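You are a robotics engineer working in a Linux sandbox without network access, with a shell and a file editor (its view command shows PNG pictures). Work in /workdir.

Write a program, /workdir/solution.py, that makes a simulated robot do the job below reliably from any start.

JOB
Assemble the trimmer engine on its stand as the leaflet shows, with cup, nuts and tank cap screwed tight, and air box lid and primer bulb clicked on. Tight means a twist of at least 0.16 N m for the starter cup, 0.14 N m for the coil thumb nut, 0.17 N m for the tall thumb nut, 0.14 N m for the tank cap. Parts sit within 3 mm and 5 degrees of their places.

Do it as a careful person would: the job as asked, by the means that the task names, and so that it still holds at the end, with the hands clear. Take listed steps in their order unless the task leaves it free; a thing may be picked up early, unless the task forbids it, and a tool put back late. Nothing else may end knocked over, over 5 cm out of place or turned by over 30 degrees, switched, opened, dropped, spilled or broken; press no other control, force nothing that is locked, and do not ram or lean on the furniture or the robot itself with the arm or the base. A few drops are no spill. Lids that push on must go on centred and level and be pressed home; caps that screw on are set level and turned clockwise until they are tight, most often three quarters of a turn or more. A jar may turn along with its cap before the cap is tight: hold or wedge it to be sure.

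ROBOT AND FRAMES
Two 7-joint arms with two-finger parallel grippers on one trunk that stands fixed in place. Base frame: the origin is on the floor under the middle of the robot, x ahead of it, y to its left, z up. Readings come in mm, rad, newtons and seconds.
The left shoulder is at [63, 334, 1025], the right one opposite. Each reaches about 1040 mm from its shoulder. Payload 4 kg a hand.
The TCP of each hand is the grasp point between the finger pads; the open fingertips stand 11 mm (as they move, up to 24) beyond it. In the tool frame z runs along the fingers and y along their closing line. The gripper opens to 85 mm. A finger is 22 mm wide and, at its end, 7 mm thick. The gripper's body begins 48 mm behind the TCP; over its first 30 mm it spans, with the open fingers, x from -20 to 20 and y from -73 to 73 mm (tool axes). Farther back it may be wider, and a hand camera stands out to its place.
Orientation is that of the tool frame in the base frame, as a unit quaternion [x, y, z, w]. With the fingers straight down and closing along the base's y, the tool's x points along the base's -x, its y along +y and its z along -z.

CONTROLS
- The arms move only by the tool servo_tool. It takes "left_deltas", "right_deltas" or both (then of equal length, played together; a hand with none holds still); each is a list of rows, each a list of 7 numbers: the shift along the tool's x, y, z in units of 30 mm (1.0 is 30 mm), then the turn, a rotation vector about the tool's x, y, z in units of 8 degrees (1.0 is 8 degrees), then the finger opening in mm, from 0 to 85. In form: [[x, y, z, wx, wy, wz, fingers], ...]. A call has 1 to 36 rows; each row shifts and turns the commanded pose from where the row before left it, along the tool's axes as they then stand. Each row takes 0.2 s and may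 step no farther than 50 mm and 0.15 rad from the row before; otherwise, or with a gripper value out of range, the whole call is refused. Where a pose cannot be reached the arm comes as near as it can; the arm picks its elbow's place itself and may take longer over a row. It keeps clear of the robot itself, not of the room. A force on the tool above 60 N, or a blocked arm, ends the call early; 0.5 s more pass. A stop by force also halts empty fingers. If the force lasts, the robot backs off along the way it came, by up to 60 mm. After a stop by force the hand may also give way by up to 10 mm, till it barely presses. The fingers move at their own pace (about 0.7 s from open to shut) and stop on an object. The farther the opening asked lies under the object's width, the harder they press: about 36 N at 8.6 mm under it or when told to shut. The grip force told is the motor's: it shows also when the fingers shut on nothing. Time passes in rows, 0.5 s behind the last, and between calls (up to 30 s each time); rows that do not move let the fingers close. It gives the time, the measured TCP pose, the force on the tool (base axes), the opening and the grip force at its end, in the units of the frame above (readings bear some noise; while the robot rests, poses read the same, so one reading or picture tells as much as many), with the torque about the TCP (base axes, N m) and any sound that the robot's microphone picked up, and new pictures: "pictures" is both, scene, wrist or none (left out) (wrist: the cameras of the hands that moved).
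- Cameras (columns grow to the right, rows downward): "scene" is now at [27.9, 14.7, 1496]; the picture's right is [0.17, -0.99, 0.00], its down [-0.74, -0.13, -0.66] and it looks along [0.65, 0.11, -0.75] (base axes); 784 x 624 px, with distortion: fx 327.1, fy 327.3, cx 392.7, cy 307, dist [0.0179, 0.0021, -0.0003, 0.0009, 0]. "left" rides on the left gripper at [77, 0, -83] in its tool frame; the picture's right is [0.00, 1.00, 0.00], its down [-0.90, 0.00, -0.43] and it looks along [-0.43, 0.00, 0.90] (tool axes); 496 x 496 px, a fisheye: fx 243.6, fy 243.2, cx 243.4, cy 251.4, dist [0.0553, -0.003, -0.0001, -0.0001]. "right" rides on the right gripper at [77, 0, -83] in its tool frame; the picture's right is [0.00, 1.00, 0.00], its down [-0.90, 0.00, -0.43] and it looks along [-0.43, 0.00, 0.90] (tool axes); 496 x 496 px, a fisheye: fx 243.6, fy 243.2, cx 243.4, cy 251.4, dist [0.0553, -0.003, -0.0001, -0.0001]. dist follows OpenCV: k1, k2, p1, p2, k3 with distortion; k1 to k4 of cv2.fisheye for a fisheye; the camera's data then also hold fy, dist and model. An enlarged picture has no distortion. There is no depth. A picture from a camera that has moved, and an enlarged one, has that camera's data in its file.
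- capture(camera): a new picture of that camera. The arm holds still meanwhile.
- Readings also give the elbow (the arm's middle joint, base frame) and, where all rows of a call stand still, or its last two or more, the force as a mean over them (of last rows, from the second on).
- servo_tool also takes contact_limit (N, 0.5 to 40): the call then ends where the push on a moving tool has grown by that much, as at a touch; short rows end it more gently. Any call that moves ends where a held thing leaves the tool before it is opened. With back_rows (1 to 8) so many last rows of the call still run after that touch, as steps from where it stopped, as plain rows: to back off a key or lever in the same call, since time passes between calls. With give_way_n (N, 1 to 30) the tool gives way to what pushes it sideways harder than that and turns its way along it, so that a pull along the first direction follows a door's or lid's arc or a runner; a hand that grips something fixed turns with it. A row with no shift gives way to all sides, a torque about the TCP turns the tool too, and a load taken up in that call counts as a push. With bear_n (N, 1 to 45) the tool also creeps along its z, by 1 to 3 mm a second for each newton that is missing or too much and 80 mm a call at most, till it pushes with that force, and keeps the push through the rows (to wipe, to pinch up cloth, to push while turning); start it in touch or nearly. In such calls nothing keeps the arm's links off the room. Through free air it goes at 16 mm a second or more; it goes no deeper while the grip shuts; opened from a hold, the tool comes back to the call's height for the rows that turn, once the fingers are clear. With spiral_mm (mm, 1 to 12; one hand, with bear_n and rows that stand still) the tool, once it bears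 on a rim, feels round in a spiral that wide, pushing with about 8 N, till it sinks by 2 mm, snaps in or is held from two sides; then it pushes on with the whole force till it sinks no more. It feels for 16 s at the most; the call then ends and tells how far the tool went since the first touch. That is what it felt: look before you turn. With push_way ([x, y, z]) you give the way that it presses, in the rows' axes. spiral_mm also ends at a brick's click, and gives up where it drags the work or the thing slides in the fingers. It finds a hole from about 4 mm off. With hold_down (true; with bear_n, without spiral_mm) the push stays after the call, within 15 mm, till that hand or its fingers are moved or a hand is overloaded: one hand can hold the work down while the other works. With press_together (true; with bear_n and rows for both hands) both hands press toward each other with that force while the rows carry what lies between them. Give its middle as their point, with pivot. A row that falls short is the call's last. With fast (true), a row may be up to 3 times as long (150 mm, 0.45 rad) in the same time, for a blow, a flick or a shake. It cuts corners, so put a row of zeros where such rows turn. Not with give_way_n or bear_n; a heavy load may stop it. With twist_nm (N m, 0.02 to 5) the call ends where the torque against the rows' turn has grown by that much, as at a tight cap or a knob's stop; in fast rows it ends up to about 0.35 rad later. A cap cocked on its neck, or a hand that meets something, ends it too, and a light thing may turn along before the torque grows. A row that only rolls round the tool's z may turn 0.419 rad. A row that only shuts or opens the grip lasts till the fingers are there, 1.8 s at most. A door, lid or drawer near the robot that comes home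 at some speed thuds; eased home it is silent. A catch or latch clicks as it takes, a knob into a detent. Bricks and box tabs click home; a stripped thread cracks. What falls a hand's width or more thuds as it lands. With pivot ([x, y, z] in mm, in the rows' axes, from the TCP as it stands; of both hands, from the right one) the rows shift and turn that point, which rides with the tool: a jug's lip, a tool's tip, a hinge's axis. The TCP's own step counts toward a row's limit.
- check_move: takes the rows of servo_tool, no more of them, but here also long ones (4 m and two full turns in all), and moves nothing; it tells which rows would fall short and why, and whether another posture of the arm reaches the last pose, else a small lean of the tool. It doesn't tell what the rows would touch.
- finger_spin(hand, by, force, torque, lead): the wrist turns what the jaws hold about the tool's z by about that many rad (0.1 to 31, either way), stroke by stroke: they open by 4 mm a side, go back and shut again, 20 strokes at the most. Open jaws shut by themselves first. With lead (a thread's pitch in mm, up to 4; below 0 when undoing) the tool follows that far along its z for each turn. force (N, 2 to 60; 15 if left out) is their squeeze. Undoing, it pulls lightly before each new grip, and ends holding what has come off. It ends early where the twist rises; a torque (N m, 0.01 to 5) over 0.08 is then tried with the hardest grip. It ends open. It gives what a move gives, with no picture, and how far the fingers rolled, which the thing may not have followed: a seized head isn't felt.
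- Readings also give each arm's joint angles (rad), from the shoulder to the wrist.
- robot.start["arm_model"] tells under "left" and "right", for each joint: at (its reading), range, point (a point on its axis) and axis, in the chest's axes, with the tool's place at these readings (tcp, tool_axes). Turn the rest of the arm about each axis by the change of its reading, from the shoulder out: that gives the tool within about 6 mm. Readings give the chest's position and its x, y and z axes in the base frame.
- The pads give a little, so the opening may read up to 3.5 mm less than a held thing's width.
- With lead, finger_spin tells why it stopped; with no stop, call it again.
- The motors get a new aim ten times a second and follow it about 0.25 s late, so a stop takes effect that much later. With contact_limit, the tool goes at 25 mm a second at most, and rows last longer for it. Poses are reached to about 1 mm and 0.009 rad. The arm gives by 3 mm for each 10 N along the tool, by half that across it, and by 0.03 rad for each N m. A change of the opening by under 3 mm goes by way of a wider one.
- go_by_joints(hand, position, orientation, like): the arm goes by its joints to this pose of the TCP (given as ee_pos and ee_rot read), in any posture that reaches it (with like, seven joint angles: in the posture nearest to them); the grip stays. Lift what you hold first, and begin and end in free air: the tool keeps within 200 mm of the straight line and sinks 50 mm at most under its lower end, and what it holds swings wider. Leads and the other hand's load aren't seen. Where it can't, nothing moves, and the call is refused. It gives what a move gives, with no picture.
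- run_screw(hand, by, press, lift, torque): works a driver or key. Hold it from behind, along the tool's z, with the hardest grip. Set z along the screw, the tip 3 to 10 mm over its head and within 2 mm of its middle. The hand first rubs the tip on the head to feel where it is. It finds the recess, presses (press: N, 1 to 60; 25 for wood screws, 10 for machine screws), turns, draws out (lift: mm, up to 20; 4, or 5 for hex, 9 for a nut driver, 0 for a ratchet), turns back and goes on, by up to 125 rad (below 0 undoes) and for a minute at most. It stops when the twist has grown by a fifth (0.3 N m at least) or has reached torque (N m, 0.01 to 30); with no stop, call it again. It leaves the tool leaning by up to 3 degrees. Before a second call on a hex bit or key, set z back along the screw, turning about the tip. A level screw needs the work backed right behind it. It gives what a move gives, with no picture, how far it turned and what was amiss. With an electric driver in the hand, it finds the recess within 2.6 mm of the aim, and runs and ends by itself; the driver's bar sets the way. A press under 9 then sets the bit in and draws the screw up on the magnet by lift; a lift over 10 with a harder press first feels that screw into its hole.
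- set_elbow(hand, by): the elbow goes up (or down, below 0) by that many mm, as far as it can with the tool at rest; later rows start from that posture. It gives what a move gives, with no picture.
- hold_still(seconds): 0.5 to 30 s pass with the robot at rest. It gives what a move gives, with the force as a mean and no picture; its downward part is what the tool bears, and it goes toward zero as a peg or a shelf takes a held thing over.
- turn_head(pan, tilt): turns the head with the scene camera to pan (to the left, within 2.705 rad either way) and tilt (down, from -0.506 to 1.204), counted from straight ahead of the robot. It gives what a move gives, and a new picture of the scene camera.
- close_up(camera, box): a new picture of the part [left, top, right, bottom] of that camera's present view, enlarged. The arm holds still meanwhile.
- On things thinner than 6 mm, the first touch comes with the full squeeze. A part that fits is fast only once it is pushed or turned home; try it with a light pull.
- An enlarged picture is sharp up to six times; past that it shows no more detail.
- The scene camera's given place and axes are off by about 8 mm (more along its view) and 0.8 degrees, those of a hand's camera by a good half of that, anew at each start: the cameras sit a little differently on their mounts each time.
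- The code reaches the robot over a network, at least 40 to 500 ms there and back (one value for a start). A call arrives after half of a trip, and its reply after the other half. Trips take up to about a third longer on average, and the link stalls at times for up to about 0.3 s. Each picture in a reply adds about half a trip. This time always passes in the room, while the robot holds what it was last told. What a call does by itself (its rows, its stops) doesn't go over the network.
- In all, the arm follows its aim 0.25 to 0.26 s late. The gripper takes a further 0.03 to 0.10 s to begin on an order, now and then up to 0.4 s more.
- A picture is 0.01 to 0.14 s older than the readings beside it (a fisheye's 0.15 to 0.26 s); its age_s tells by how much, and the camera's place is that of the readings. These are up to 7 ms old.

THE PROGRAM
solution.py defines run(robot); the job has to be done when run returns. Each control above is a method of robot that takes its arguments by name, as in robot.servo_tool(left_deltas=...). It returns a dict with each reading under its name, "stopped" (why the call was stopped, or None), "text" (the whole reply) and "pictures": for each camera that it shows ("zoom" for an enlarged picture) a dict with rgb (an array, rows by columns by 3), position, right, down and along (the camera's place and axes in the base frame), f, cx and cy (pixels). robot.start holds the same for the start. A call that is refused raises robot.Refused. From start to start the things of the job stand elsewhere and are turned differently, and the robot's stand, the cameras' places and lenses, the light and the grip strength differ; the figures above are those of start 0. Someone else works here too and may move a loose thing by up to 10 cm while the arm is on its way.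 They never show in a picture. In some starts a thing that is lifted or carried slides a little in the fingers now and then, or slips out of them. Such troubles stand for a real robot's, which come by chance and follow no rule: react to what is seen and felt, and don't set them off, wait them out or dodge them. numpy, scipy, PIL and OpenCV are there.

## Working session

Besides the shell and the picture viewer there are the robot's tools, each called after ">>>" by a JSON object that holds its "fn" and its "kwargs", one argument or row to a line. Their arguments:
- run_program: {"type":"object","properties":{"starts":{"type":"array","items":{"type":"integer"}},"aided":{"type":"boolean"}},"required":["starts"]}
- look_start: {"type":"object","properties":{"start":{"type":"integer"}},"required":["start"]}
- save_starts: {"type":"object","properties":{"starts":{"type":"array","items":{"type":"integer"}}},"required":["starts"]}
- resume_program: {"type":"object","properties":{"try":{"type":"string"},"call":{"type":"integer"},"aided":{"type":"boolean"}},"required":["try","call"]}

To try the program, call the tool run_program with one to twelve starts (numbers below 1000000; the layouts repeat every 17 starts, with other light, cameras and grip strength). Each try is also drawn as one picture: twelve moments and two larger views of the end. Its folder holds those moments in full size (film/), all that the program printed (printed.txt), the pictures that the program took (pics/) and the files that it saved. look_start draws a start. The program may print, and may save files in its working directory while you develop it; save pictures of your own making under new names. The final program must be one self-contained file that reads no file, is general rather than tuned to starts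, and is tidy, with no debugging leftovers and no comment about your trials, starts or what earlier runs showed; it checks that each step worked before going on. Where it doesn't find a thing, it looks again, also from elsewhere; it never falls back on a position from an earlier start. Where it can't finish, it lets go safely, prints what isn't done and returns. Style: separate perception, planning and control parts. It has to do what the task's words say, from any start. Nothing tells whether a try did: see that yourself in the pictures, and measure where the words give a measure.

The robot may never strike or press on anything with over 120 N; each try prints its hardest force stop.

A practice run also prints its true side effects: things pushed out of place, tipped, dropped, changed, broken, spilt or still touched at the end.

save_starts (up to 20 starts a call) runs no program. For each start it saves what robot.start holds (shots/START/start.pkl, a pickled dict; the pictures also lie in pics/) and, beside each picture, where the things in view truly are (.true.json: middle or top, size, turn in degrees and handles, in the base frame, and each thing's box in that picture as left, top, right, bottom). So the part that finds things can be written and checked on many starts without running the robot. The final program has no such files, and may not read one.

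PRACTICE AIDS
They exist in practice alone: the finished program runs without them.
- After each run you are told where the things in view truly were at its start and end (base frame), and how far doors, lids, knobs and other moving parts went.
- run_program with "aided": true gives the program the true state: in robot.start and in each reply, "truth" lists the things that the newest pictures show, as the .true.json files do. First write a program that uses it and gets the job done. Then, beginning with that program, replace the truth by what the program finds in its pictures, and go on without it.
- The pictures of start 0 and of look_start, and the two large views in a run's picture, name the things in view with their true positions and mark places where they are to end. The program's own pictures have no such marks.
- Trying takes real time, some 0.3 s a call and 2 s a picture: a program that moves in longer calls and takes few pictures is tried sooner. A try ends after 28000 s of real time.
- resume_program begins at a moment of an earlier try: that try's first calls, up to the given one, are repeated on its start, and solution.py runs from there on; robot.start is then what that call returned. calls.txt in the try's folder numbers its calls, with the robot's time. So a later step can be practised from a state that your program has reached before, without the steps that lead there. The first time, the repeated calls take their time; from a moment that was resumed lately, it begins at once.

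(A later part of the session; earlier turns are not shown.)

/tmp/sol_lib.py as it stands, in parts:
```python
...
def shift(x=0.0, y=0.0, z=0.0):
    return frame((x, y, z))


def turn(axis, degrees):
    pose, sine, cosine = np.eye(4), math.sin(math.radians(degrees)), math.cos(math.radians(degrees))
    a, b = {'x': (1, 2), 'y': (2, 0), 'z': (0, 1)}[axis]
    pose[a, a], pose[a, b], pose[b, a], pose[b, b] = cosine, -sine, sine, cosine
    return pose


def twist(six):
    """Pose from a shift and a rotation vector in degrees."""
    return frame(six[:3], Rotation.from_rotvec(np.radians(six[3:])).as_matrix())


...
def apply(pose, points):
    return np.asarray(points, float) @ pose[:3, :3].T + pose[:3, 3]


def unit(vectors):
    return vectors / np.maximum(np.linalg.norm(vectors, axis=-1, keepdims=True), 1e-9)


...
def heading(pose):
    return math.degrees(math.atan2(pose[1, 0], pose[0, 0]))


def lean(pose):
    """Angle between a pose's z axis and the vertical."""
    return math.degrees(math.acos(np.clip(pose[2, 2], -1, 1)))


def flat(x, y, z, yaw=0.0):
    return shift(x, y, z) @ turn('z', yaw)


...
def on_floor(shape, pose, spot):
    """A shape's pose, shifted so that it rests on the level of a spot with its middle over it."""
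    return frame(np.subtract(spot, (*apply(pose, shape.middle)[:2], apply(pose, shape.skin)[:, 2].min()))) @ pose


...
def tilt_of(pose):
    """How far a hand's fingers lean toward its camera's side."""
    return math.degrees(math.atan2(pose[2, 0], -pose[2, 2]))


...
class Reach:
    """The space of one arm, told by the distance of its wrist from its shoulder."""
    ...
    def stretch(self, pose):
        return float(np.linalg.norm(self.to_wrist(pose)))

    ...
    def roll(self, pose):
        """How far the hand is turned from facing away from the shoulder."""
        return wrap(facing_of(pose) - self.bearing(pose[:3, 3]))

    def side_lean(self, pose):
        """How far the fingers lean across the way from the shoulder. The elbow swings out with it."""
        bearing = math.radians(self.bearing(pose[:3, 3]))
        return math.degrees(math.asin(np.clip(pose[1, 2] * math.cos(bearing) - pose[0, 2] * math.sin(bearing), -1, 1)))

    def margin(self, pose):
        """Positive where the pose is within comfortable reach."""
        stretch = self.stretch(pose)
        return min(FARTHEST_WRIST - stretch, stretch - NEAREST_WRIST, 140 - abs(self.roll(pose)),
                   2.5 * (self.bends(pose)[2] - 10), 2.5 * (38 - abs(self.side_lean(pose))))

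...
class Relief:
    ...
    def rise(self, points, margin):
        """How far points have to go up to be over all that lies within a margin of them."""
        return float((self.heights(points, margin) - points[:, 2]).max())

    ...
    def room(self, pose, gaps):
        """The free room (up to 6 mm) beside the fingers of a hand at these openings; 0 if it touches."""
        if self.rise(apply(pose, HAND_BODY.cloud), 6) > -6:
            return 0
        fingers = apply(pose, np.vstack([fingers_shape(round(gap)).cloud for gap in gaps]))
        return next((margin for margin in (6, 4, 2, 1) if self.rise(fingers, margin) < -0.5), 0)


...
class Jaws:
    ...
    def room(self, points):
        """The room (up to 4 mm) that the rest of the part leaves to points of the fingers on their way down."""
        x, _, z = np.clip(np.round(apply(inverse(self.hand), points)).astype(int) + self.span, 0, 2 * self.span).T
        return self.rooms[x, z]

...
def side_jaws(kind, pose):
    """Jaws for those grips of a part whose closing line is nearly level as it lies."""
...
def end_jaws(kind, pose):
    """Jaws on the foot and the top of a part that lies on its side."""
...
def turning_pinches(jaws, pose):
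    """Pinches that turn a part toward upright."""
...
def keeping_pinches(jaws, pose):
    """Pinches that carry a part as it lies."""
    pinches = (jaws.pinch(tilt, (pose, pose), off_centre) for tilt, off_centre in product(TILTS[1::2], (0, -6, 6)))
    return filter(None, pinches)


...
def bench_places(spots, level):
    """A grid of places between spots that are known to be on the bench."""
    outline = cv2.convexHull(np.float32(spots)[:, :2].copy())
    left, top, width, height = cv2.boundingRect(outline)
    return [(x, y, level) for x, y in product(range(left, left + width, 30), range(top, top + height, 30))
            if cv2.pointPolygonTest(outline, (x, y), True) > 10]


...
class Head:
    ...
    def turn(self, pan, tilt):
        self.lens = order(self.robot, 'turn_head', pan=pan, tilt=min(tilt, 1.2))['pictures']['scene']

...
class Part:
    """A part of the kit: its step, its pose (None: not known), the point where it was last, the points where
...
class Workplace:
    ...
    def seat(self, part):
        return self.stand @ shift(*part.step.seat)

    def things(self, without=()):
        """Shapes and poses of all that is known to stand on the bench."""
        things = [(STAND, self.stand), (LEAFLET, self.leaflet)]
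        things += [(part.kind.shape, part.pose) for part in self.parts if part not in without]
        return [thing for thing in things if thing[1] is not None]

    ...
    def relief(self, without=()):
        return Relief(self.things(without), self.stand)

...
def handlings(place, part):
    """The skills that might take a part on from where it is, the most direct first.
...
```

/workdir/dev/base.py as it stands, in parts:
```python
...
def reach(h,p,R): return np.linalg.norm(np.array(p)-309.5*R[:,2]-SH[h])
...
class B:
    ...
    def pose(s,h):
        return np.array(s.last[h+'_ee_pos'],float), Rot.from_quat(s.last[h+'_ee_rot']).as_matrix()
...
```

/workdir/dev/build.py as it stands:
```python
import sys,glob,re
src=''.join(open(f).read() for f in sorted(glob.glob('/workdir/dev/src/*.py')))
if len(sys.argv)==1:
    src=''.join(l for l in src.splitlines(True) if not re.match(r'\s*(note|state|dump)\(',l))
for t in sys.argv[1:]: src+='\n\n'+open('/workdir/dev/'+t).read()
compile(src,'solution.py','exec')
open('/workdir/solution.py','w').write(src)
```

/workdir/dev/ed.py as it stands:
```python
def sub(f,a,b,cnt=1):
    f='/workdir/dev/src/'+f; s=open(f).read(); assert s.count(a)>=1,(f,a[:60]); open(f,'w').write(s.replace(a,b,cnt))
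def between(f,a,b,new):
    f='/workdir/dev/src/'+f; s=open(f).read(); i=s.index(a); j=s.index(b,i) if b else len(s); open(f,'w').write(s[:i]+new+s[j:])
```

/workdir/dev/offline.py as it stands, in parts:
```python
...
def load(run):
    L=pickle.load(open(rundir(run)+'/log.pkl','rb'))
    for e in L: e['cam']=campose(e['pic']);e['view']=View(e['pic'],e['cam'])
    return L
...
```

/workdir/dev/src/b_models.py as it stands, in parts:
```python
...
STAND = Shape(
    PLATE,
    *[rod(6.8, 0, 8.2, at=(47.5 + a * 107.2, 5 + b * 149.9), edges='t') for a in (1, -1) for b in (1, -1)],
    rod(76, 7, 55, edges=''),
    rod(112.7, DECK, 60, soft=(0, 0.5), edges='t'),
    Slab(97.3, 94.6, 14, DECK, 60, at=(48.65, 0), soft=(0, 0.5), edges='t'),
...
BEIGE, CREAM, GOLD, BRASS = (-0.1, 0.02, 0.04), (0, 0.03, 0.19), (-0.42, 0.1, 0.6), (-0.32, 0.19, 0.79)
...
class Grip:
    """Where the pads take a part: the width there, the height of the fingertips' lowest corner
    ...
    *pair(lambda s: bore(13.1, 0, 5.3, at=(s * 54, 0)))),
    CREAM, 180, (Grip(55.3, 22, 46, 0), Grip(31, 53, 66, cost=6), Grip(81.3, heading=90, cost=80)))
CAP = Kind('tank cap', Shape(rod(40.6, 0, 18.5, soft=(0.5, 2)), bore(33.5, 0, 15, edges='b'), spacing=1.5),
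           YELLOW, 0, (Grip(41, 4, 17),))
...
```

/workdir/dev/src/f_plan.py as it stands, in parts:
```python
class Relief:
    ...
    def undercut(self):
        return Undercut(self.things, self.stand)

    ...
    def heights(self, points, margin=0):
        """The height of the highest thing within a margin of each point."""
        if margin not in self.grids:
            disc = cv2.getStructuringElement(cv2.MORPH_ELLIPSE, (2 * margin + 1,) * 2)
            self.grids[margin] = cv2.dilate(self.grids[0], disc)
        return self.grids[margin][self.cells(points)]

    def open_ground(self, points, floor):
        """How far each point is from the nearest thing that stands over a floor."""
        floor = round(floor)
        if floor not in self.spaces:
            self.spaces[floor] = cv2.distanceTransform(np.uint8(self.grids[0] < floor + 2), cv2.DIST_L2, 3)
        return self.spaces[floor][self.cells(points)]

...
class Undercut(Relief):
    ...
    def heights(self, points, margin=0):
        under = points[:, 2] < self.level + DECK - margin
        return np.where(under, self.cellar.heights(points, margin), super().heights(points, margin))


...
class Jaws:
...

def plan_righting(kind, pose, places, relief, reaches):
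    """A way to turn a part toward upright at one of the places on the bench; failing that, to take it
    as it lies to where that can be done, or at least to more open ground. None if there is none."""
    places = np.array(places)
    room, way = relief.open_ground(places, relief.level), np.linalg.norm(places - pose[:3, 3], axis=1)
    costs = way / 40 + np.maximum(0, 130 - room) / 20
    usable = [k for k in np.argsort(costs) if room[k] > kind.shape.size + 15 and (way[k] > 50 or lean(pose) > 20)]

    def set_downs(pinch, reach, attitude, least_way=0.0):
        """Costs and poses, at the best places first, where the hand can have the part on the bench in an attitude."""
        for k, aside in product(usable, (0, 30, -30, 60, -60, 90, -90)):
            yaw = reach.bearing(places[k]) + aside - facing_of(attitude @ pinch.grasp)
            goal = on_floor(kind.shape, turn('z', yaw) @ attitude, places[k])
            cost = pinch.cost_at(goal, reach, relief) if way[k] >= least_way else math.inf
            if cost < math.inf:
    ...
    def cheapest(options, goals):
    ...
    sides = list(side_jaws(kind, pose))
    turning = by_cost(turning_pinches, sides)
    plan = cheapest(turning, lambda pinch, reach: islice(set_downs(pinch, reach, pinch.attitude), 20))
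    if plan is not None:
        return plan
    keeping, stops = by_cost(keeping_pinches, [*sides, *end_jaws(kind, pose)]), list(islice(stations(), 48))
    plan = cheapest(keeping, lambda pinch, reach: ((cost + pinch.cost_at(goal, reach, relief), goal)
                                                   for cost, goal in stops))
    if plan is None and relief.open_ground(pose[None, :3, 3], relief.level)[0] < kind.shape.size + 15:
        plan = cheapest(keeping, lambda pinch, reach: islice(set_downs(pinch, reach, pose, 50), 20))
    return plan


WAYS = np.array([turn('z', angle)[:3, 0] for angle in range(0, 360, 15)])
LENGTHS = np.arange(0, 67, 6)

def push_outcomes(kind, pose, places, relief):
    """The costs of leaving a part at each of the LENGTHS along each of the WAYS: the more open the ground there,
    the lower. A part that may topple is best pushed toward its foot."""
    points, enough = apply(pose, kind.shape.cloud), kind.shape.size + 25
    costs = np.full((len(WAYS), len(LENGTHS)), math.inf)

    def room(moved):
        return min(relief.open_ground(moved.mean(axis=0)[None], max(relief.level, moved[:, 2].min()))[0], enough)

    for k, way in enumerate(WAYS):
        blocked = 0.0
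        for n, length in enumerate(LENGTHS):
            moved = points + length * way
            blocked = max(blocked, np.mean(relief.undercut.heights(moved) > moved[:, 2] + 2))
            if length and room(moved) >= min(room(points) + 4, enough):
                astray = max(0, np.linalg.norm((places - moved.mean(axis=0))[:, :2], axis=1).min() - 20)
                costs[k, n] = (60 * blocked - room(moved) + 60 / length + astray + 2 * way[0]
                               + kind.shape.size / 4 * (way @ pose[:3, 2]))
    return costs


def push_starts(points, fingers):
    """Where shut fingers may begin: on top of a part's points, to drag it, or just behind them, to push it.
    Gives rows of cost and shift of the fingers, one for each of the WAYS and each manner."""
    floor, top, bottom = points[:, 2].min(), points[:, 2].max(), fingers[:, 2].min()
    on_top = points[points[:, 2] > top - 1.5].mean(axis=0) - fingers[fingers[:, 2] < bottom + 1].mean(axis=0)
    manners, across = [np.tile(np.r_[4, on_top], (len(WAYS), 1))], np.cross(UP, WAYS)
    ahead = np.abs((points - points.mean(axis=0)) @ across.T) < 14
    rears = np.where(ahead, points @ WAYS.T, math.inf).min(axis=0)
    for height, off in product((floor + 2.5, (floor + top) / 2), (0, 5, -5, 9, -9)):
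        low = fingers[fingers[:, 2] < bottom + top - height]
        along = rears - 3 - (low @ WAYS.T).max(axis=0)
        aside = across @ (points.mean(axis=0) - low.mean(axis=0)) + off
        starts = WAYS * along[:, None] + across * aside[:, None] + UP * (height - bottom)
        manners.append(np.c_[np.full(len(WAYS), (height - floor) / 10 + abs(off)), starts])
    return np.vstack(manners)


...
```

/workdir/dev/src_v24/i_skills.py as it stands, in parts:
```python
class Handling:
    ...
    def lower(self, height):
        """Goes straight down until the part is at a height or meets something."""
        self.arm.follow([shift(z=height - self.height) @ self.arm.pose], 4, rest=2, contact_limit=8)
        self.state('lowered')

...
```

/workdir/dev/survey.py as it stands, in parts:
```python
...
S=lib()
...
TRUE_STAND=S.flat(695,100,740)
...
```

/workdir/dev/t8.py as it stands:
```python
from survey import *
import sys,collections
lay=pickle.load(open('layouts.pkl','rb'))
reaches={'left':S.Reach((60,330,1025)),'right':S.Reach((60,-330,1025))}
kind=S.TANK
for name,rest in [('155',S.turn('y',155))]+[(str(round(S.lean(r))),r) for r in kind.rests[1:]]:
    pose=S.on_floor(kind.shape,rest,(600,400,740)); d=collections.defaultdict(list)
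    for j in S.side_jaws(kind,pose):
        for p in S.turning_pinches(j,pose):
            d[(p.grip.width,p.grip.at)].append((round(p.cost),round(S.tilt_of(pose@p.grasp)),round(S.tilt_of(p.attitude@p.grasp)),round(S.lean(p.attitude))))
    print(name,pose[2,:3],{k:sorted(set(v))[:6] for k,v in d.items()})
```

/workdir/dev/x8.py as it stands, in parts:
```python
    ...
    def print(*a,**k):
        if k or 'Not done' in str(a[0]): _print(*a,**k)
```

```bash
cd /workdir/dev; cat > /tmp/e6.py <<'EOF'
from ed import *
sub('b_models.py','''    CREAM, 180, (Grip(55.3, 22, 46, 0), Grip(31, 53, 66, cost=6), Grip(81.3, heading=90, cost=80)))''',
'''    CREAM, 180, (Grip(55.3, 22, 46, 0), Grip(31, 53, 66, cost=6),
                 *[Grip(81.3, heading=90, at=(0, y), cost=80) for y in (0, 17, -17)]))''')
EOF
PYTHONPATH=.:$PYTHONPATH python3 /tmp/e6.py; python3 t8.py | grep -E "^(180|155)" | cut -c1-400
cat > tsim.py <<'EOF'
"""tsim.py SEED N STEP... : ideal execution of the recovery plans from random falls"""
from survey import *
import time,sys
from multiprocessing import Pool
lay=pickle.load(open('layouts.pkl','rb'))
R={'left':S.Reach((60,330,1025)),'right':S.Reach((60,-330,1025))}
class Place(S.Workplace):
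    def __init__(self): pass
def setup(i,rng):
    lf,P=lay[rng.integers(17)]; pl=Place(); pl.stand,pl.leaflet,pl.reaches=TRUE_STAND,lf,R
    pl.parts=[S.Part(x,TRUE_STAND@S.shift(*x.seat) if j<i else p,done=j<i) for j,(x,p) in enumerate(zip(S.STEPS,P))]
    pl.places=S.bench_places([*[p[:3,3] for p in P],*S.apply(TRUE_STAND,S.STAND.hulls[0])],740)
    return pl
def job(a):
    i,r,n=a; rng=np.random.default_rng(int(sys.argv[1])+1000*i+100*r+n); pl=setup(i,rng); part=pl.parts[i]; kind=part.kind
    rests=list(kind.rests)+([S.on_floor(kind.shape,S.turn('y',155),(0,0,0))] if kind is S.TANK else [])
    if r>=len(rests): return None
    a0,b0=part.pose[:3,3],pl.seat(part)[:3,3]; others=pl.things([part])
    while True:
        p=a0+(b0-a0)*rng.random()+rng.normal(0,45,3); pose=S.flat(*p[:2],740,rng.uniform(0,360))@rests[r]
        if p[0]>510 and pl.relief([part]).rise(S.apply(pose,kind.shape.cloud),0)<0.5: break
    part.pose=pose; s='%s %d @%d,%d: '%(kind.name[-6:],round(S.lean(pose)),*p[:2]); t0=time.time()
    for k in range(10):
        skill,h,plan=next((o for o in S.handlings(pl,part) if o[2]),(None,part,None))
        if plan is None: s+='NONE'; break
        if skill is S.Placing: s+='OK'; break
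        a,b=h.pose@plan.grasp,plan.goal@plan.grasp; m=S.apply(plan.goal,h.kind.shape.middle)
        s+='%s%s%d:%d>%d(%d)@%d,%d '%('' if h is part else '*',plan.side[0],plan.grip.width,S.tilt_of(a),S.tilt_of(b),round(S.lean(plan.goal)),*m[:2]); h.pose=plan.goal
        if skill is S.Carrying and S.lean(h.pose)<65:
            ax=np.cross(h.pose[:3,2],S.UP); h.pose=S.on_floor(h.kind.shape,S.twist(np.r_[0,0,0,S.unit(ax)*S.lean(h.pose)])@h.pose,(*m[:2],740))
    else: s+='LOOP'
    return s+' [%d %d %d %.0fs]'%(i,r,n,time.time()-t0)
if __name__=='__main__':
    jobs=[(int(i),r,n) for i in sys.argv[3:] for r in range(1,7) for n in range(int(sys.argv[2]))]
    with Pool(2) as p:
        for l in p.imap(job,jobs):
            if l: print(l,flush=True)
EOF
timeout 560 python3 tsim.py 1 3 12 | cut -c1-260
```

```text
155 [-0.42  0.   -0.91] {(55.3, (0.0, 0.0)): [(90, 66, -35, 54), (94, 66, -29, 60)], (81.3, (0, 17)): [(67, -24, 66, 90), (67, 66, -24, 90), (69, -36, 54, 90), (69, -30, 60, 90), (69, 54, -36, 90), (69, 60, -30, 90)], (81.3, (0, -17)): [(67, -24, 66, 90), (67, 66, -24, 90), (69, -36, 54, 90), (69, -30, 60, 90), (69, 54, -36, 90), (69, 60, -30, 90)]}
180 [ 0. -0. -1.] {(81.3, (0, 17)): [(59, -24, 66, 90), (59, 66, -24, 90), (61, -36, 54, 90), (61, -30, 60, 90), (61, 54, -36, 90), (61, 60, -30, 90)], (81.3, (0, -17)): [(59, -24, 66, 90), (59, 66, -24, 90), (61, -36, 54, 90), (61, -30, 60, 90), (61, 54, -36, 90), (61, 60, -30, 90)]}
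l tank 90 @734,536: l66:6>6(90)@552,375 r31:42>-29(19)@582,-195 OK [12 1 0 4s]
l tank 90 @789,520: l66:18>18(90)@605,380 r31:48>-32(9)@545,-159 OK [12 1 1 3s]
l tank 90 @781,488: l31:36>-35(19)@544,368 OK [12 1 2 1s]
l tank 130 @845,347: l81:36>-4(90)@556,437 r31:54>-36(0)@556,-163 OK [12 2 0 3s]
l tank 130 @770,544: l81:29>-10(90)@576,465 r31:48>-32(9)@546,-165 OK [12 2 1 3s]
l tank 130 @745,518: l81:29>-10(90)@552,345 r31:41>-29(19)@582,-195 OK [12 2 2 3s]
l tank 180 @843,462: *l54:12>12(0)@696,405 l81:17>17(180)@546,315 l81:41>-36(102)@546,315 r66:18>18(102)@546,-164 r31:-36>47(19)@546,315 OK [12 3 0 9s]
l tank 180 @838,469: l55:18>18(180)@608,414 r81:53>-36(90)@548,-96 r31:36>-35(19)@577,-186 OK [12 3 1 6s]
l tank 180 @656,422: r81:47>-36(96)@575,-189 l31:-29>47(19)@695,-219 OK [12 3 2 3s]
l tank 145 @935,531: l0:41>41(145)@871,514 l0:31>31(145)@805,514 l81:6>50(102)@663,-262 r31:-29>53(19)@574,398 OK [12 4 0 8s]
l tank 145 @862,461: l81:30>30(145)@578,413 l81:-23>32(90)@549,382 l31:-35>35(19)@549,383 OK [12 4 1 6s]
l tank 145 @775,478: l81:0>44(102)@605,381 l31:-36>47(19)@635,-219 OK [12 4 2 3s]
l tank 145 @778,487: l81:29>-26(90)@573,402 r31:48>-23(19)@543,-78 OK [12 5 0 2s]
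l tank 145 @810,505: l0:36>36(145)@746,522 l0:16>16(145)@737,530 l0:6>6(145)@742,513 l0:10>10(145)@739,525 l0:5>5(145)@733,535 l0:6>6(145)@748,509 l0:5>5(145)@742,519 l0:5>5(145)@736,530 l0:5>5(145)@748,509 l0:5>5(145)@742,519 LOOP [12 5 1 24s]
l tank 145 @857,436: *l54:12>12(0)@579,383 l0:21>21(145)@830,482 l81:42>42(145)@609,-156 r81:-17>38(90)@609,-157 r31:-29>41(19)@639,-187 OK [12 5 2 11s]
l tank 155 @793,515: l55:18>18(155)@601,382 r81:-36>54(90)@601,413 l31:-29>41(19)@570,383 OK [12 6 0 5s]
l tank 155 @629,293: l55:6>6(155)@544,368 r81:-36>54(90)@604,398 l31:-29>41(19)@544,368 OK [12 6 1 5s]
l tank 155 @796,509: l0:11>11(155)@802,499 l0:26>26(155)@745,532 l0:16>16(155)@719,517 l0:6>6(155)@677,541 l0:5>5(155)@719,517 l0:6>6(155)@677,541 l0:5>5(155)@719,517 l0:6>6(155)@677,541 l0:5>5(155)@719,517 l0:6>6(155)@677,541 LOOP [12 6 2 24s]
```

```bash
cd /workdir/dev; timeout 570 python3 tsim.py 1 4 14 | cut -c1-230
```

```text
 cover 0 @802,356: l54:18>18(0)@781,413 l54:12>12(0)@751,473 OK [14 1 0 7s]
 cover 0 @710,387: OK [14 1 1 0s]
 cover 0 @797,420: OK [14 1 2 0s]
 cover 0 @755,350: OK [14 1 3 0s]
```

```bash
cd /workdir/dev; sed -i 's/range(1,7)/range(0,7)/; s/if r>=len(rests): return None/if r>=len(rests) or S.lean(rests[r])<1: return None/' tsim.py; cat > /tmp/p.py <<'EOF'
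import sys; sys.argv=['x','1','4']
import tsim,cProfile,pstats,signal
def h(*a): raise KeyboardInterrupt
signal.signal(signal.SIGALRM,h); signal.alarm(100)
pr=cProfile.Profile()
try: print(pr.runcall(tsim.job,(14,2,0)))
except KeyboardInterrupt: pass
pstats.Stats(pr).sort_stats('cumtime').print_stats(12)
EOF
PYTHONPATH=.:$PYTHONPATH python3 /tmp/p.py | cut -c1-200 | grep -v '^$'
```

```text
         45754914 function calls (45754911 primitive calls) in 100.000 seconds
   Ordered by: cumulative time
   List reduced from 125 to 12 due to restriction <12>
   ncalls  tottime  percall  cumtime  percall filename:lineno(function)
        1    0.587    0.587  100.000  100.000 /workdir/dev/tsim.py:14(job)
    30783    0.465    0.000   96.083    0.003 /tmp/sol_lib.py:1848(relief)
    30783   31.658    0.001   95.352    0.003 /tmp/sol_lib.py:1142(__init__)
  5171393   22.223    0.000   22.223    0.000 {fillConvexPoly}
  5171394   11.798    0.000   11.798    0.000 {convexHull}
  2616625    9.545    0.000    9.988    0.000 /tmp/sol_lib.py:53(apply)
  5202765    5.423    0.000    5.423    0.000 {method 'reduce' of 'numpy.ufunc' objects}
  2616763    0.868    0.000    4.139    0.000 {method 'max' of 'numpy.ndarray' objects}
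  2585799    0.820    0.000    3.952    0.000 {method 'min' of 'numpy.ndarray' objects}
```

```bash
cd /workdir/dev; sed -i 's/,0)<0.5: break/,0)<2.5: break/' tsim.py; timeout 570 python3 tsim.py 1 4 14 | cut -c1-230
```

```text
 cover 180 @722,345: l2:18>18(180)@579,-170 r2:-24>66(90)@638,400 l54:-29>38(22)@639,400 OK [14 0 0 16s]
 cover 180 @715,333: l2:-29>54(96)@634,-250 r0:5>5(96)@616,-246 r0:6>6(96)@586,-194 r0:5>5(96)@580,-192 r0:6>6(96)@575,-191 r0:6>6(96)@569,-189 r0:6>6(96)@563,-188 r0:6>6(96)@584,-151 r0:6>6(96)@578,-150 r0:6>6(96)@572,-148 LOOP [
 cover 180 @830,309: l2:18>18(180)@635,-189 r2:-29>59(90)@725,381 l0:6>6(90)@661,398 l54:-5>-5(90)@635,411 r54:54>-25(11)@574,-189 OK [14 0 2 23s]
 cover 180 @707,333: l2:18>18(180)@608,-186 r2:-29>59(90)@578,414 l54:-29>38(22)@578,384 OK [14 0 3 14s]
 cover 90 @713,429: l54:-24>44(22)@695,410 OK [14 2 0 3s]
 cover 90 @729,309: l0:5>5(90)@729,375 l54:-24>44(22)@725,411 OK [14 2 1 7s]
 cover 90 @730,363: l54:-18>50(22)@634,-261 OK [14 2 2 3s]
 cover 90 @695,416: l54:-24>44(22)@674,455 OK [14 2 3 3s]
 cover 90 @722,314: r54:36>-32(22)@609,-157 OK [14 3 0 2s]
 cover 90 @720,411: l0:6>6(90)@654,411 l0:6>6(90)@588,411 l54:-24>44(22)@541,383 OK [14 3 1 11s]
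 cover 90 @711,314: l0:6>6(90)@694,377 l54:-24>44(22)@652,419 OK [14 3 2 6s]
 cover 90 @717,328: l0:20>20(90)@670,375 l54:-18>-18(90)@622,429 r54:54>-36(0)@562,-171 OK [14 3 3 11s]
 cover 90 @659,302: l54:-24>44(22)@592,389 OK [14 4 0 4s]
 cover 90 @711,347: l54:-29>38(22)@750,416 OK [14 4 1 4s]
 cover 90 @724,317: l54:-18>50(22)@856,497 l54:29>29(0)@826,467 l54:24>24(0)@796,437 l54:18>17(0)@766,467 l54:12>11(0)@736,497 OK [14 4 2 21s]
 cover 90 @808,451: l0:26>26(90)@744,434 l0:10>10(90)@680,417 l54:-6>-6(90)@609,430 r54:54>-36(0)@549,-170 OK [14 4 3 20s]
 cover 90 @721,406: l54:17>17(90)@676,377 r54:54>-36(0)@556,-163 OK [14 5 0 8s]
 cover 90 @686,300: l54:42>-26(22)@634,398 OK [14 5 1 3s]
 cover 90 @725,300: l0:6>6(90)@725,366 r54:36>-32(22)@562,-171 OK [14 5 2 8s]
 cover 90 @702,305: l0:6>6(90)@719,369 l54:36>-32(22)@669,413 OK [14 5 3 7s]
```

```bash
cd /workdir/dev; cat > /tmp/e7.py <<'EOF'
from ed import *
sub('f_plan.py','''def plan_righting(kind''','''def remoteness(points, reaches):
    """How far points lie beyond the ground where the nearer hand can come from all sides."""
    distances = [np.linalg.norm((points - reach.shoulder)[..., :2], axis=-1) for reach in reaches.values()]
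    return np.maximum(np.min(distances, axis=0) - 560, 0)


def plan_righting(kind''')
sub('f_plan.py','''    costs = way / 40 + np.maximum(0, 130 - room) / 20
''','''    costs = way / 40 + np.maximum(0, 130 - room) / 20 + np.maximum(0, remoteness(places, reaches) - 80) / 15
''')
sub('f_plan.py','''    if plan is None and relief.open_ground(pose[None, :3, 3], relief.level)[0] < kind.shape.size + 15:
        plan = cheapest(keeping, lambda pinch, reach: islice(set_downs(pinch, reach, pose, 50), 20))
    return plan
''','''    return plan or cheapest(keeping, lambda pinch, reach: islice(set_downs(pinch, reach, pose, 50), 20))
''')
between('f_plan.py','def push_outcomes','def push_starts','''def push_outcomes(kind, pose, places, relief, reaches):
    """The costs of leaving a part at each of the LENGTHS along each of the WAYS: the more open and the nearer
    the ground there, the lower. A part that may topple is best pushed toward its foot."""
    points, enough = apply(pose, kind.shape.cloud), kind.shape.size + 25
    costs = np.full((len(WAYS), len(LENGTHS)), math.inf)

    def ease(moved):
        middle, floor = moved.mean(axis=0), max(relief.level, moved[:, 2].min())
        return min(relief.open_ground(middle[None], floor)[0], enough) - remoteness(middle, reaches) / 5

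    for k, way in enumerate(WAYS):
        blocked = 0.0
        for n, length in enumerate(LENGTHS):
            moved = points + length * way
            blocked = max(blocked, np.mean(relief.undercut.heights(moved) > moved[:, 2] + 2))
            if length and ease(moved) >= min(ease(points) + 3, enough):
                astray = max(0, np.linalg.norm((places - moved.mean(axis=0))[:, :2], axis=1).min() - 20)
                costs[k, n] = (60 * blocked - ease(moved) + 60 / length + astray
                               + kind.shape.size / 4 * (way @ pose[:3, 2]))
    return costs


''')
sub('f_plan.py','push_outcomes(kind, pose, places, relief)\n','push_outcomes(kind, pose, places, relief, reaches)\n')
EOF
PYTHONPATH=.:$PYTHONPATH python3 /tmp/e7.py; cat > /tmp/p.py <<'EOF'
import sys; a=eval(sys.argv[1]); sys.argv=['x','1','4']
import tsim
from multiprocessing import Pool
with Pool(2) as p:
    for l in p.imap(tsim.job,a): print(l)
EOF
PYTHONPATH=.:$PYTHONPATH python3 /tmp/p.py "[(12,5,1),(12,6,2),(14,0,1),(14,4,2),(12,4,0),(14,3,1)]" | cut -c1-260
```

```text
l tank 145 @810,505: l0:31>31(145)@744,505 *l54:12>12(0)@605,381 NONE [12 5 1 10s]
l tank 155 @796,509: l81:17>17(155)@706,516 l55:18>18(155)@706,516 l55:18>18(155)@706,516 l55:18>18(155)@706,516 l55:18>18(155)@706,516 l55:18>18(155)@706,516 l55:18>18(155)@706,516 l55:18>18(155)@706,516 l55:18>18(155)@706,516 l55:18>18(155)@706,516 LOOP [12 
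 cover 180 @715,333: l2:-29>54(96)@634,-250 r0:5>5(96)@616,-246 r0:6>6(96)@586,-194 r0:5>5(96)@580,-192 r0:6>6(96)@575,-191 r0:6>6(96)@584,-156 r0:6>6(96)@578,-154 r0:6>6(96)@572,-153 r0:6>6(96)@538,-119 l0:6>6(96)@530,-110 LOOP [14 0 1 31s]
 cover 90 @724,317: l54:-18>50(22)@676,-223 r54:12>12(0)@646,-193 OK [14 4 2 10s]
l tank 145 @935,531: l0:41>41(145)@871,514 l0:31>31(145)@805,514 l81:6>50(102)@663,-262 r31:-29>53(19)@574,398 OK [12 4 0 10s]
 cover 90 @720,411: l0:6>6(90)@654,411 l0:6>6(90)@588,411 l54:-24>44(22)@541,383 OK [14 3 1 7s]
```

```bash
cd /workdir/dev; cat > /tmp/p2.py <<'EOF'
import sys; a=eval(sys.argv[1]); sys.argv=['x','1','4']
import tsim,collections; from tsim import *
pr=S.plan_righting; cnt=[0]
def dbg(kind,pose,places,relief,reaches):
    cnt[0]+=1
    if cnt[0]>3: raise SystemExit
    sides=list(S.side_jaws(kind,pose)); T=sorted((p for j in sides for p in S.turning_pinches(j,pose)),key=lambda p:p.cost); K=[p for j in [*sides,*S.end_jaws(kind,pose)] for p in S.keeping_pinches(j,pose)]
    print('--',kind.name,pose[:3,3],round(S.heading(pose)),pose[2,:3],len(T),len(K))
    for name,L in(('T',T[:8]),('K',K[::max(1,len(K)//8)])):
        for p in L:
            h=pose@p.grasp; r=reaches['left' if pose[1,3]>100 else 'right']
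            print('  ',name,p.grip.width,p.grip.at,round(p.cost),'tilt',round(S.tilt_of(h)),round(S.tilt_of(p.attitude@p.grasp)),'roll',round(r.roll(h)),'stretch',round(r.stretch(h)),'side',round(r.side_lean(h)),'margin',round(r.margin(h)),'room',relief.room(h,(p.grip.width,p.grip.width+7)))
    return pr(kind,pose,places,relief,reaches)
S.plan_righting=dbg
print(tsim.job(a))
EOF
for a in "(12,6,2)" "(14,0,1)"; do PYTHONPATH=.:$PYTHONPATH python3 /tmp/p2.py $a | tail -n 36| cut -c1-160; done
```

```text
-- fuel tank [709.86 502.6  806.18] -74 [-0.42  0.   -0.91] 50 109
   T 81.3 (0, 17) 67 tilt 66 -24 roll 0 stretch 386 side 10 margin -197 room 0
   T 81.3 (0, 17) 67 tilt -24 66 roll -180 stretch 533 side 23 margin -40 room 6
   T 81.3 (0, -17) 67 tilt 66 -24 roll -180 stretch 993 side 9 margin -271 room 6
   T 81.3 (0, -17) 67 tilt -24 66 roll 0 stretch 835 side 23 margin -113 room 6
   T 81.3 (0, 17) 69 tilt 60 -30 roll 0 stretch 394 side 13 margin -168 room 6
   T 81.3 (0, 17) 69 tilt -30 60 roll -179 stretch 504 side 22 margin -39 room 6
   T 81.3 (0, -17) 69 tilt 60 -30 roll -180 stretch 977 side 12 margin -255 room 6
   T 81.3 (0, -17) 69 tilt -30 60 roll 0 stretch 864 side 21 margin -142 room 6
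   K 55.3 (0.0, 0.0) 16 tilt -30 -30 roll 90 stretch 690 side -30 margin 20 room 6
   K 55.3 (0.0, 0.0) 1 tilt 30 30 roll 91 stretch 693 side 30 margin 20 room 6
   K 55.3 (0.0, 0.0) 16 tilt -30 -30 roll -89 stretch 694 side 30 margin 20 room 6
   K 55.3 (0.0, 0.0) 3 tilt 18 18 roll -91 stretch 683 side -18 margin 39 room 6
   K 81.3 (0, 17) 38 tilt 30 30 roll 1 stretch 504 side 22 margin -7 room 6
   K 81.3 (0, 17) 52 tilt -30 -30 roll -180 stretch 503 side 22 margin -40 room 6
   K 81.3 (0, -17) 52 tilt -30 -30 roll 0 stretch 864 side 21 margin -142 room 6
   K 81.3 (0, -17) 29 tilt 6 6 roll -179 stretch 745 side 25 margin -39 room 6
   K 81.3 (0, -17) 49 tilt 54 54 roll -180 stretch 958 side 14 margin -236 room 6
-- fuel tank [719.4  519.86 806.18] 16 [-0.42  0.   -0.91] 50 109
   T 81.3 (0, 17) 67 tilt 66 -24 roll 92 stretch 804 side 65 margin -82 room 0
   T 81.3 (0, 17) 67 tilt -24 66 roll -88 stretch 809 side 23 margin -87 room 0
   T 81.3 (0, -17) 67 tilt 66 -24 roll -92 stretch 804 side -65 margin -82 room 6
   T 81.3 (0, -17) 67 tilt -24 66 roll 88 stretch 809 side -23 margin -87 room 6
   T 81.3 (0, 17) 69 tilt 60 -30 roll 92 stretch 805 side 59 margin -83 room 0
   T 81.3 (0, 17) 69 tilt -30 60 roll -88 stretch 812 side 29 margin -90 room 0
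   T 81.3 (0, -17) 69 tilt 60 -30 roll -92 stretch 805 side -59 margin -83 room 6
   T 81.3 (0, -17) 69 tilt -30 60 roll 88 stretch 812 side -29 margin -90 room 6
   K 55.3 (0.0, 0.0) 16 tilt -30 -30 roll 180 stretch 522 side 0 margin -40 room 6
   K 55.3 (0.0, 0.0) 1 tilt 30 30 roll 180 stretch 837 side 0 margin -115 room 6
   K 55.3 (0.0, 0.0) 16 tilt -30 -30 roll 0 stretch 842 side 0 margin -120 room 6
   K 55.3 (0.0, 0.0) 3 tilt 18 18 roll 0 stretch 574 side 0 margin 56 room 6
   K 81.3 (0, 17) 38 tilt 30 30 roll 92 stretch 812 side 29 margin -90 room 6
   K 81.3 (0, 17) 52 tilt -30 -30 roll -88 stretch 810 side 29 margin -88 room 0
   K 81.3 (0, -17) 52 tilt -30 -30 roll 88 stretch 812 side -29 margin -90 room 6
   K 81.3 (0, -17) 29 tilt 6 6 roll -92 stretch 812 side -5 margin -90 room 6
   K 81.3 (0, -17) 49 tilt 54 54 roll -92 stretch 808 side -53 margin -86 room 6
-- fan cover [724.37 351.93 802.4 ] -115 [-0.  0. -1.] 20 72
   T 2.9 (55, 42.4) 52 tilt -30 60 roll 65 stretch 684 side -27 margin 27 room 6
   T 2.9 (55, 42.4) 52 tilt -30 60 roll -113 stretch 557 side 27 margin 27 room 6
   T 2.9 (55, -42.4) 52 tilt -30 60 roll 68 stretch 754 side -28 margin -32 room 6
   T 2.9 (55, -42.4) 52 tilt -30 60 roll -111 stretch 641 side 28 margin 25 room 0
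   T 2.9 (55, 42.4) 53 tilt -24 66 roll 65 stretch 669 side -22 margin 41 room 6
   T 2.9 (55, 42.4) 53 tilt -24 66 roll -114 stretch 564 side 22 margin 26 room 6
   T 2.9 (55, -42.4) 53 tilt -24 66 roll 68 stretch 740 side -22 margin -18 room 6
   T 2.9 (55, -42.4) 53 tilt -24 66 roll -111 stretch 647 side 22 margin 29 room 0
   K 2.9 (55, 42.4) 32 tilt -30 -30 roll 65 stretch 684 side -27 margin 27 room 6
   K 2.9 (55, 42.4) 21 tilt 6 6 roll 66 stretch 595 side 5 margin 74 room 6
   K 2.9 (55, 42.4) 32 tilt -30 -30 roll -113 stretch 557 side 27 margin 27 room 6
   K 2.9 (55, 42.4) 21 tilt 6 6 roll -114 stretch 622 side -5 margin 26 room 6
   K 2.9 (55, -42.4) 32 tilt -30 -30 roll 68 stretch 754 side -28 margin -32 room 6
   K 2.9 (55, -42.4) 21 tilt 6 6 roll 69 stretch 674 side 6 margin 48 room 4
   K 2.9 (55, -42.4) 32 tilt -30 -30 roll -111 stretch 641 side 28 margin 25 room 0
   K 2.9 (55, -42.4) 21 tilt 6 6 roll -111 stretch 698 side -6 margin 24 room 6
-- fan cover [ 602.01 -242.22  798.01] -15 [ 0.99  0.   -0.1 ] 0 0
-- fan cover [ 584.63 -237.56  798.01] -15 [ 0.99  0.   -0.1 ] 0 0
```

```bash
cd /workdir; ls; ls dev dev/src; wc -l dev/src/*; ls runs 2>/dev/null | tail; free -m; df -h /workdir | tail -1
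```

```text
dev
pics
runs
shots
solution.py
start0
dev:
base.py
build.py
cal1.py
cal2.py
cal3.py
cal4.py
cal5_cam.pkl
cal5_mix.pkl
cal5_tool.pkl
cal_a.pkl
cal_all.pkl
data0.py
dn.py
dn.sh
ed.py
fake.py
fitparts.py
fits.py
fitstand.py
geo.py
harness.py
layouts.pkl
lg.py
m.png
m1.png
m2.png
mont.py
mz.py
nt.sh
offline.py
outcomes.py
pics.py
replay.py
sh.py
showfit.py
slips.py
solution_032.py
solution_prev.py
src
src_v24
src_v27
src_v30
src_v31
src_v32
survey.py
t.py
t2.py
t3.py
t4.py
t5.py
t6.py
t7.py
t8.py
tchg.py
tfind.py
tfit.py
tlook.py
tpath.py
tplan.py
tright.py
tsim.py
unused.py
x1.py
x2.py
x3.py
x4.py
x7.py
x8.py
x_survey.py

dev/src:
a_geometry.py
b_models.py
c_view.py
d_finding.py
e_reach.py
f_plan.py
g_arm.py
h_work.py
i_skills.py
   263 dev/src/a_geometry.py
   234 dev/src/b_models.py
   215 dev/src/c_view.py
   322 dev/src/d_finding.py
    99 dev/src/e_reach.py
   493 dev/src/f_plan.py
   166 dev/src/g_arm.py
   260 dev/src/h_work.py
   429 dev/src/i_skills.py
  2481 total
032_start45
032_start46
032_start47
032_start48
033_start49
033_start50
033_start51
033_start52
033_start53
033_start54
               total        used        free      shared  buff/cache   available
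Mem:            3984         361        3565          13         292        3623
Swap:              0           0           0
/dev/vda        252G  7.5G   74G  10% /
```

```bash
cd /workdir/dev && python3 build.py && diff <(cat solution_032.py) ../solution.py | head -400
```

```text
5c5
< from itertools import islice, product
---
> from itertools import islice, product, takewhile
413c413,414
<     CREAM, 180, (Grip(55.3, 22, 46, 0), Grip(31, 53, 66, cost=6), Grip(81.3, heading=90, cost=80)))
---
>     CREAM, 180, (Grip(55.3, 22, 46, 0), Grip(31, 53, 66, cost=6),
>                  *[Grip(81.3, heading=90, at=(0, y), cost=80) for y in (0, 17, -17)]))
507c508
<         self.rgb, self.pose, self.screens = picture['rgb'], pose, list(screens)
---
>         self.picture, self.rgb, self.pose, self.screens = picture, picture['rgb'], pose, list(screens)
510d510
<         self.tone = cv2.GaussianBlur(np.sqrt(self.rgb.astype(np.float32) + 4) * 16, (0, 0), 0.9)
512a513,516
>     def bare(self):
>         """The same view without all that was computed from it, to be kept for long."""
>         return View(self.picture, self.pose, self.screens)
> 
517a522,524
>     def tone(self):
>         return cv2.GaussianBlur(np.sqrt(self.rgb.astype(np.float32) + 4) * 16, (0, 0), 0.9)
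> 
569c576,577
<             self.smaller[factor] = View({'rgb': rgb, 'f': self.focal * factor, 'cx': cx, 'cy': cy}, None, self.screens)
---
>             picture = {'rgb': rgb, 'f': self.focal * factor, 'cx': cx, 'cy': cy}
>             self.smaller = {factor: View(picture, None, self.screens)}
577,580c585,591
<         slopes = [np.linalg.norm(dx * math.cos(k * math.pi / 8) + dy * math.sin(k * math.pi / 8), axis=2)
<                   for k in range(8)]
<         clean = [np.maximum(slopes[k] - 1.2 * slopes[k - 4] - 1.0, 0) for k in range(8)]
<         return np.array([slope / (slope + 6) for slope in clean], np.float32)
---
>         maps = np.empty((8, *dx.shape[:2]), np.float32)
>         for k in range(4):
>             slopes = [np.linalg.norm(dx * math.cos(angle) + dy * math.sin(angle), axis=2)
>                       for angle in (k * math.pi / 8, (k + 4) * math.pi / 8)]
>             clean = np.maximum(np.array(slopes) - 1.2 * np.array(slopes[::-1]) - 1.0, 0)
>             maps[k::4] = clean / (clean + 6)
>         return maps
823,825c834,836
<         self.view, self.level = view, level
<         bench = view.logs[~view.silhouette([*fixtures, *view.screens])]
<         red, green, blue = cv2.split(view.logs - np.median(bench[::7], axis=0) if len(bench) else view.logs)
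---
>         self.view, self.level, logs = view.bare(), level, view.logs()
>         bench = logs[~view.silhouette([*fixtures, *view.screens])]
>         red, green, blue = cv2.split(logs - np.median(bench[::7], axis=0) if len(bench) else logs)
826a838
>         self.edges = np.clip(2.5 * view.bare().edge_maps.max(axis=0) - 0.5, 0, 1)
843,844c855
<         edges = mask * np.clip(2.5 * self.view.edge_maps.max(axis=0) - 0.5, 0, 1)
<         return cv2.dilate(edges, np.ones((2 * int(within * self.scale) + 1,) * 2))
---
>         return cv2.dilate(mask * self.edges, np.ones((2 * int(within * self.scale) + 1,) * 2))
871d881
< @dataclass
874,875c884,886
<     view: View
<     things: list
---
> 
>     def __init__(self, view, things):
>         self.view, self.things = view.bare(), things
884,885c895,897
<         old = cv2.remap(memory.view.logs, source, None, cv2.INTER_LINEAR, borderMode=cv2.BORDER_REPLICATE)
<         new = view.logs - np.median((view.logs - old)[::5, ::5], axis=(0, 1))
---
>         old = cv2.remap(memory.view.logs(), source, None, cv2.INTER_LINEAR, borderMode=cv2.BORDER_REPLICATE)
>         new = view.logs()
>         new -= np.median((new - old)[::5, ::5], axis=(0, 1))
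995c1007
<                 _, pose = fit_lying([view], kind, spot, relief, known)
---
>                 _, pose = fit_lying([search.view], kind, spot, relief, known)
1379,1380c1391,1393
< def turning_pinches(jaws, pose):
<     """Pinches that set a part upright, or so nearly that it settles there; on its side if it lies upside down."""
---
> def release_leans(jaws):
>     """Costs and leans, about the closing line, at which a part may be let go: upright, or so nearly that it settles
>     there. One that lies upside down may go on its side, or, if it can't stay there, past where it would fall back."""
1382c1395,1400
<     foot = ConvexHull((shape.skin[shape.skin[:, 2] < 0.5] - shape.centre_of_mass)[:, :2])
---
>     skin = shape.skin - shape.centre_of_mass
> 
>     def height(angle):
>         return -(skin @ (hand_pose((0, 0, 0), 0, plumb - angle) @ inverse(jaws.hand))[2, :3]).min()
> 
>     foot = ConvexHull(skin[shape.skin[:, 2] < 0.5, :2])
1384,1388c1402,1413
<     goals = [(24 * share, np.clip(plumb, -share * tipping, share * tipping)) for share in (0, 0.2, 0.4)]
<     if abs(plumb) > 115:
<         goals += [(20 + 1.5 * over, side * (90 + over)) for over in (0, 6, 12) for side in (1, -1)]
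<     for (cost, goal), tilt in product(goals, TILTS):
<         last = wrap(plumb + tilt - goal)
---
>     yield from ((24 * share, np.clip(plumb, -share * tipping, share * tipping)) for share in (0, 0.2, 0.4))
>     for side in (1, -1) if abs(plumb) > 115 else ():
>         steady = [over for over in (0, 6, 12) if height(side * (94 + over)) > height(side * (93 + over))]
>         sinking = takewhile(lambda angle: height(side * (angle + 8)) > height(side * (angle + 7)), range(6, 90, 6))
>         yield from ((20 + 1.5 * over, side * (90 + over)) for over in steady)
>         yield from ((20 + angle, side * angle) for angle in sinking if not steady)
> 
> 
> def turning_pinches(jaws, pose):
>     """Pinches that turn a part toward upright."""
>     for (cost, goal), tilt in product(release_leans(jaws), TILTS):
>         last = wrap(tilt_of(jaws.hand) + tilt - goal)
1400a1426,1431
> def remoteness(points, reaches):
>     """How far points lie beyond the ground where the nearer hand can come from all sides."""
>     distances = [np.linalg.norm((points - reach.shoulder)[..., :2], axis=-1) for reach in reaches.values()]
>     return np.maximum(np.min(distances, axis=0) - 560, 0)
> 
> 
1406c1437
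<     costs = way / 40 + np.maximum(0, 130 - room) / 20
---
>     costs = way / 40 + np.maximum(0, 130 - room) / 20 + np.maximum(0, remoteness(places, reaches) - 80) / 15
1443,1445c1474
<     if plan is None and relief.open_ground(pose[None, :3, 3], relief.level)[0] < kind.shape.size + 15:
<         plan = cheapest(keeping, lambda pinch, reach: islice(set_downs(pinch, reach, pose, 50), 20))
<     return plan
---
>     return plan or cheapest(keeping, lambda pinch, reach: islice(set_downs(pinch, reach, pose, 50), 20))
1452,1454c1481,1483
< def push_outcomes(kind, pose, places, relief):
<     """The costs of leaving a part at each of the LENGTHS along each of the WAYS: the more open the ground there,
<     the lower. A part that may topple is best pushed toward its foot."""
---
> def push_outcomes(kind, pose, places, relief, reaches):
>     """The costs of leaving a part at each of the LENGTHS along each of the WAYS: the more open and the nearer
>     the ground there, the lower. A part that may topple is best pushed toward its foot."""
1458,1459c1487,1489
<     def room(moved):
<         return min(relief.open_ground(moved.mean(axis=0)[None], max(relief.level, moved[:, 2].min()))[0], enough)
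---
>     def ease(moved):
>         middle, floor = moved.mean(axis=0), max(relief.level, moved[:, 2].min())
>         return min(relief.open_ground(middle[None], floor)[0], enough) - remoteness(middle, reaches) / 5
1466c1496
<             if length and room(moved) >= min(room(points) + 4, enough):
---
>             if length and ease(moved) >= min(ease(points) + 3, enough):
1468c1498
<                 costs[k, n] = (60 * blocked - room(moved) + 60 / length + astray + 2 * way[0]
---
>                 costs[k, n] = (60 * blocked - ease(moved) + 60 / length + astray
1492c1522
<     points, outcomes = apply(pose, kind.shape.cloud), push_outcomes(kind, pose, places, relief)
---
>     points, outcomes = apply(pose, kind.shape.cloud), push_outcomes(kind, pose, places, relief, reaches)
1940c1970
<         return views
---
>         return [view.bare() for view in views]
```

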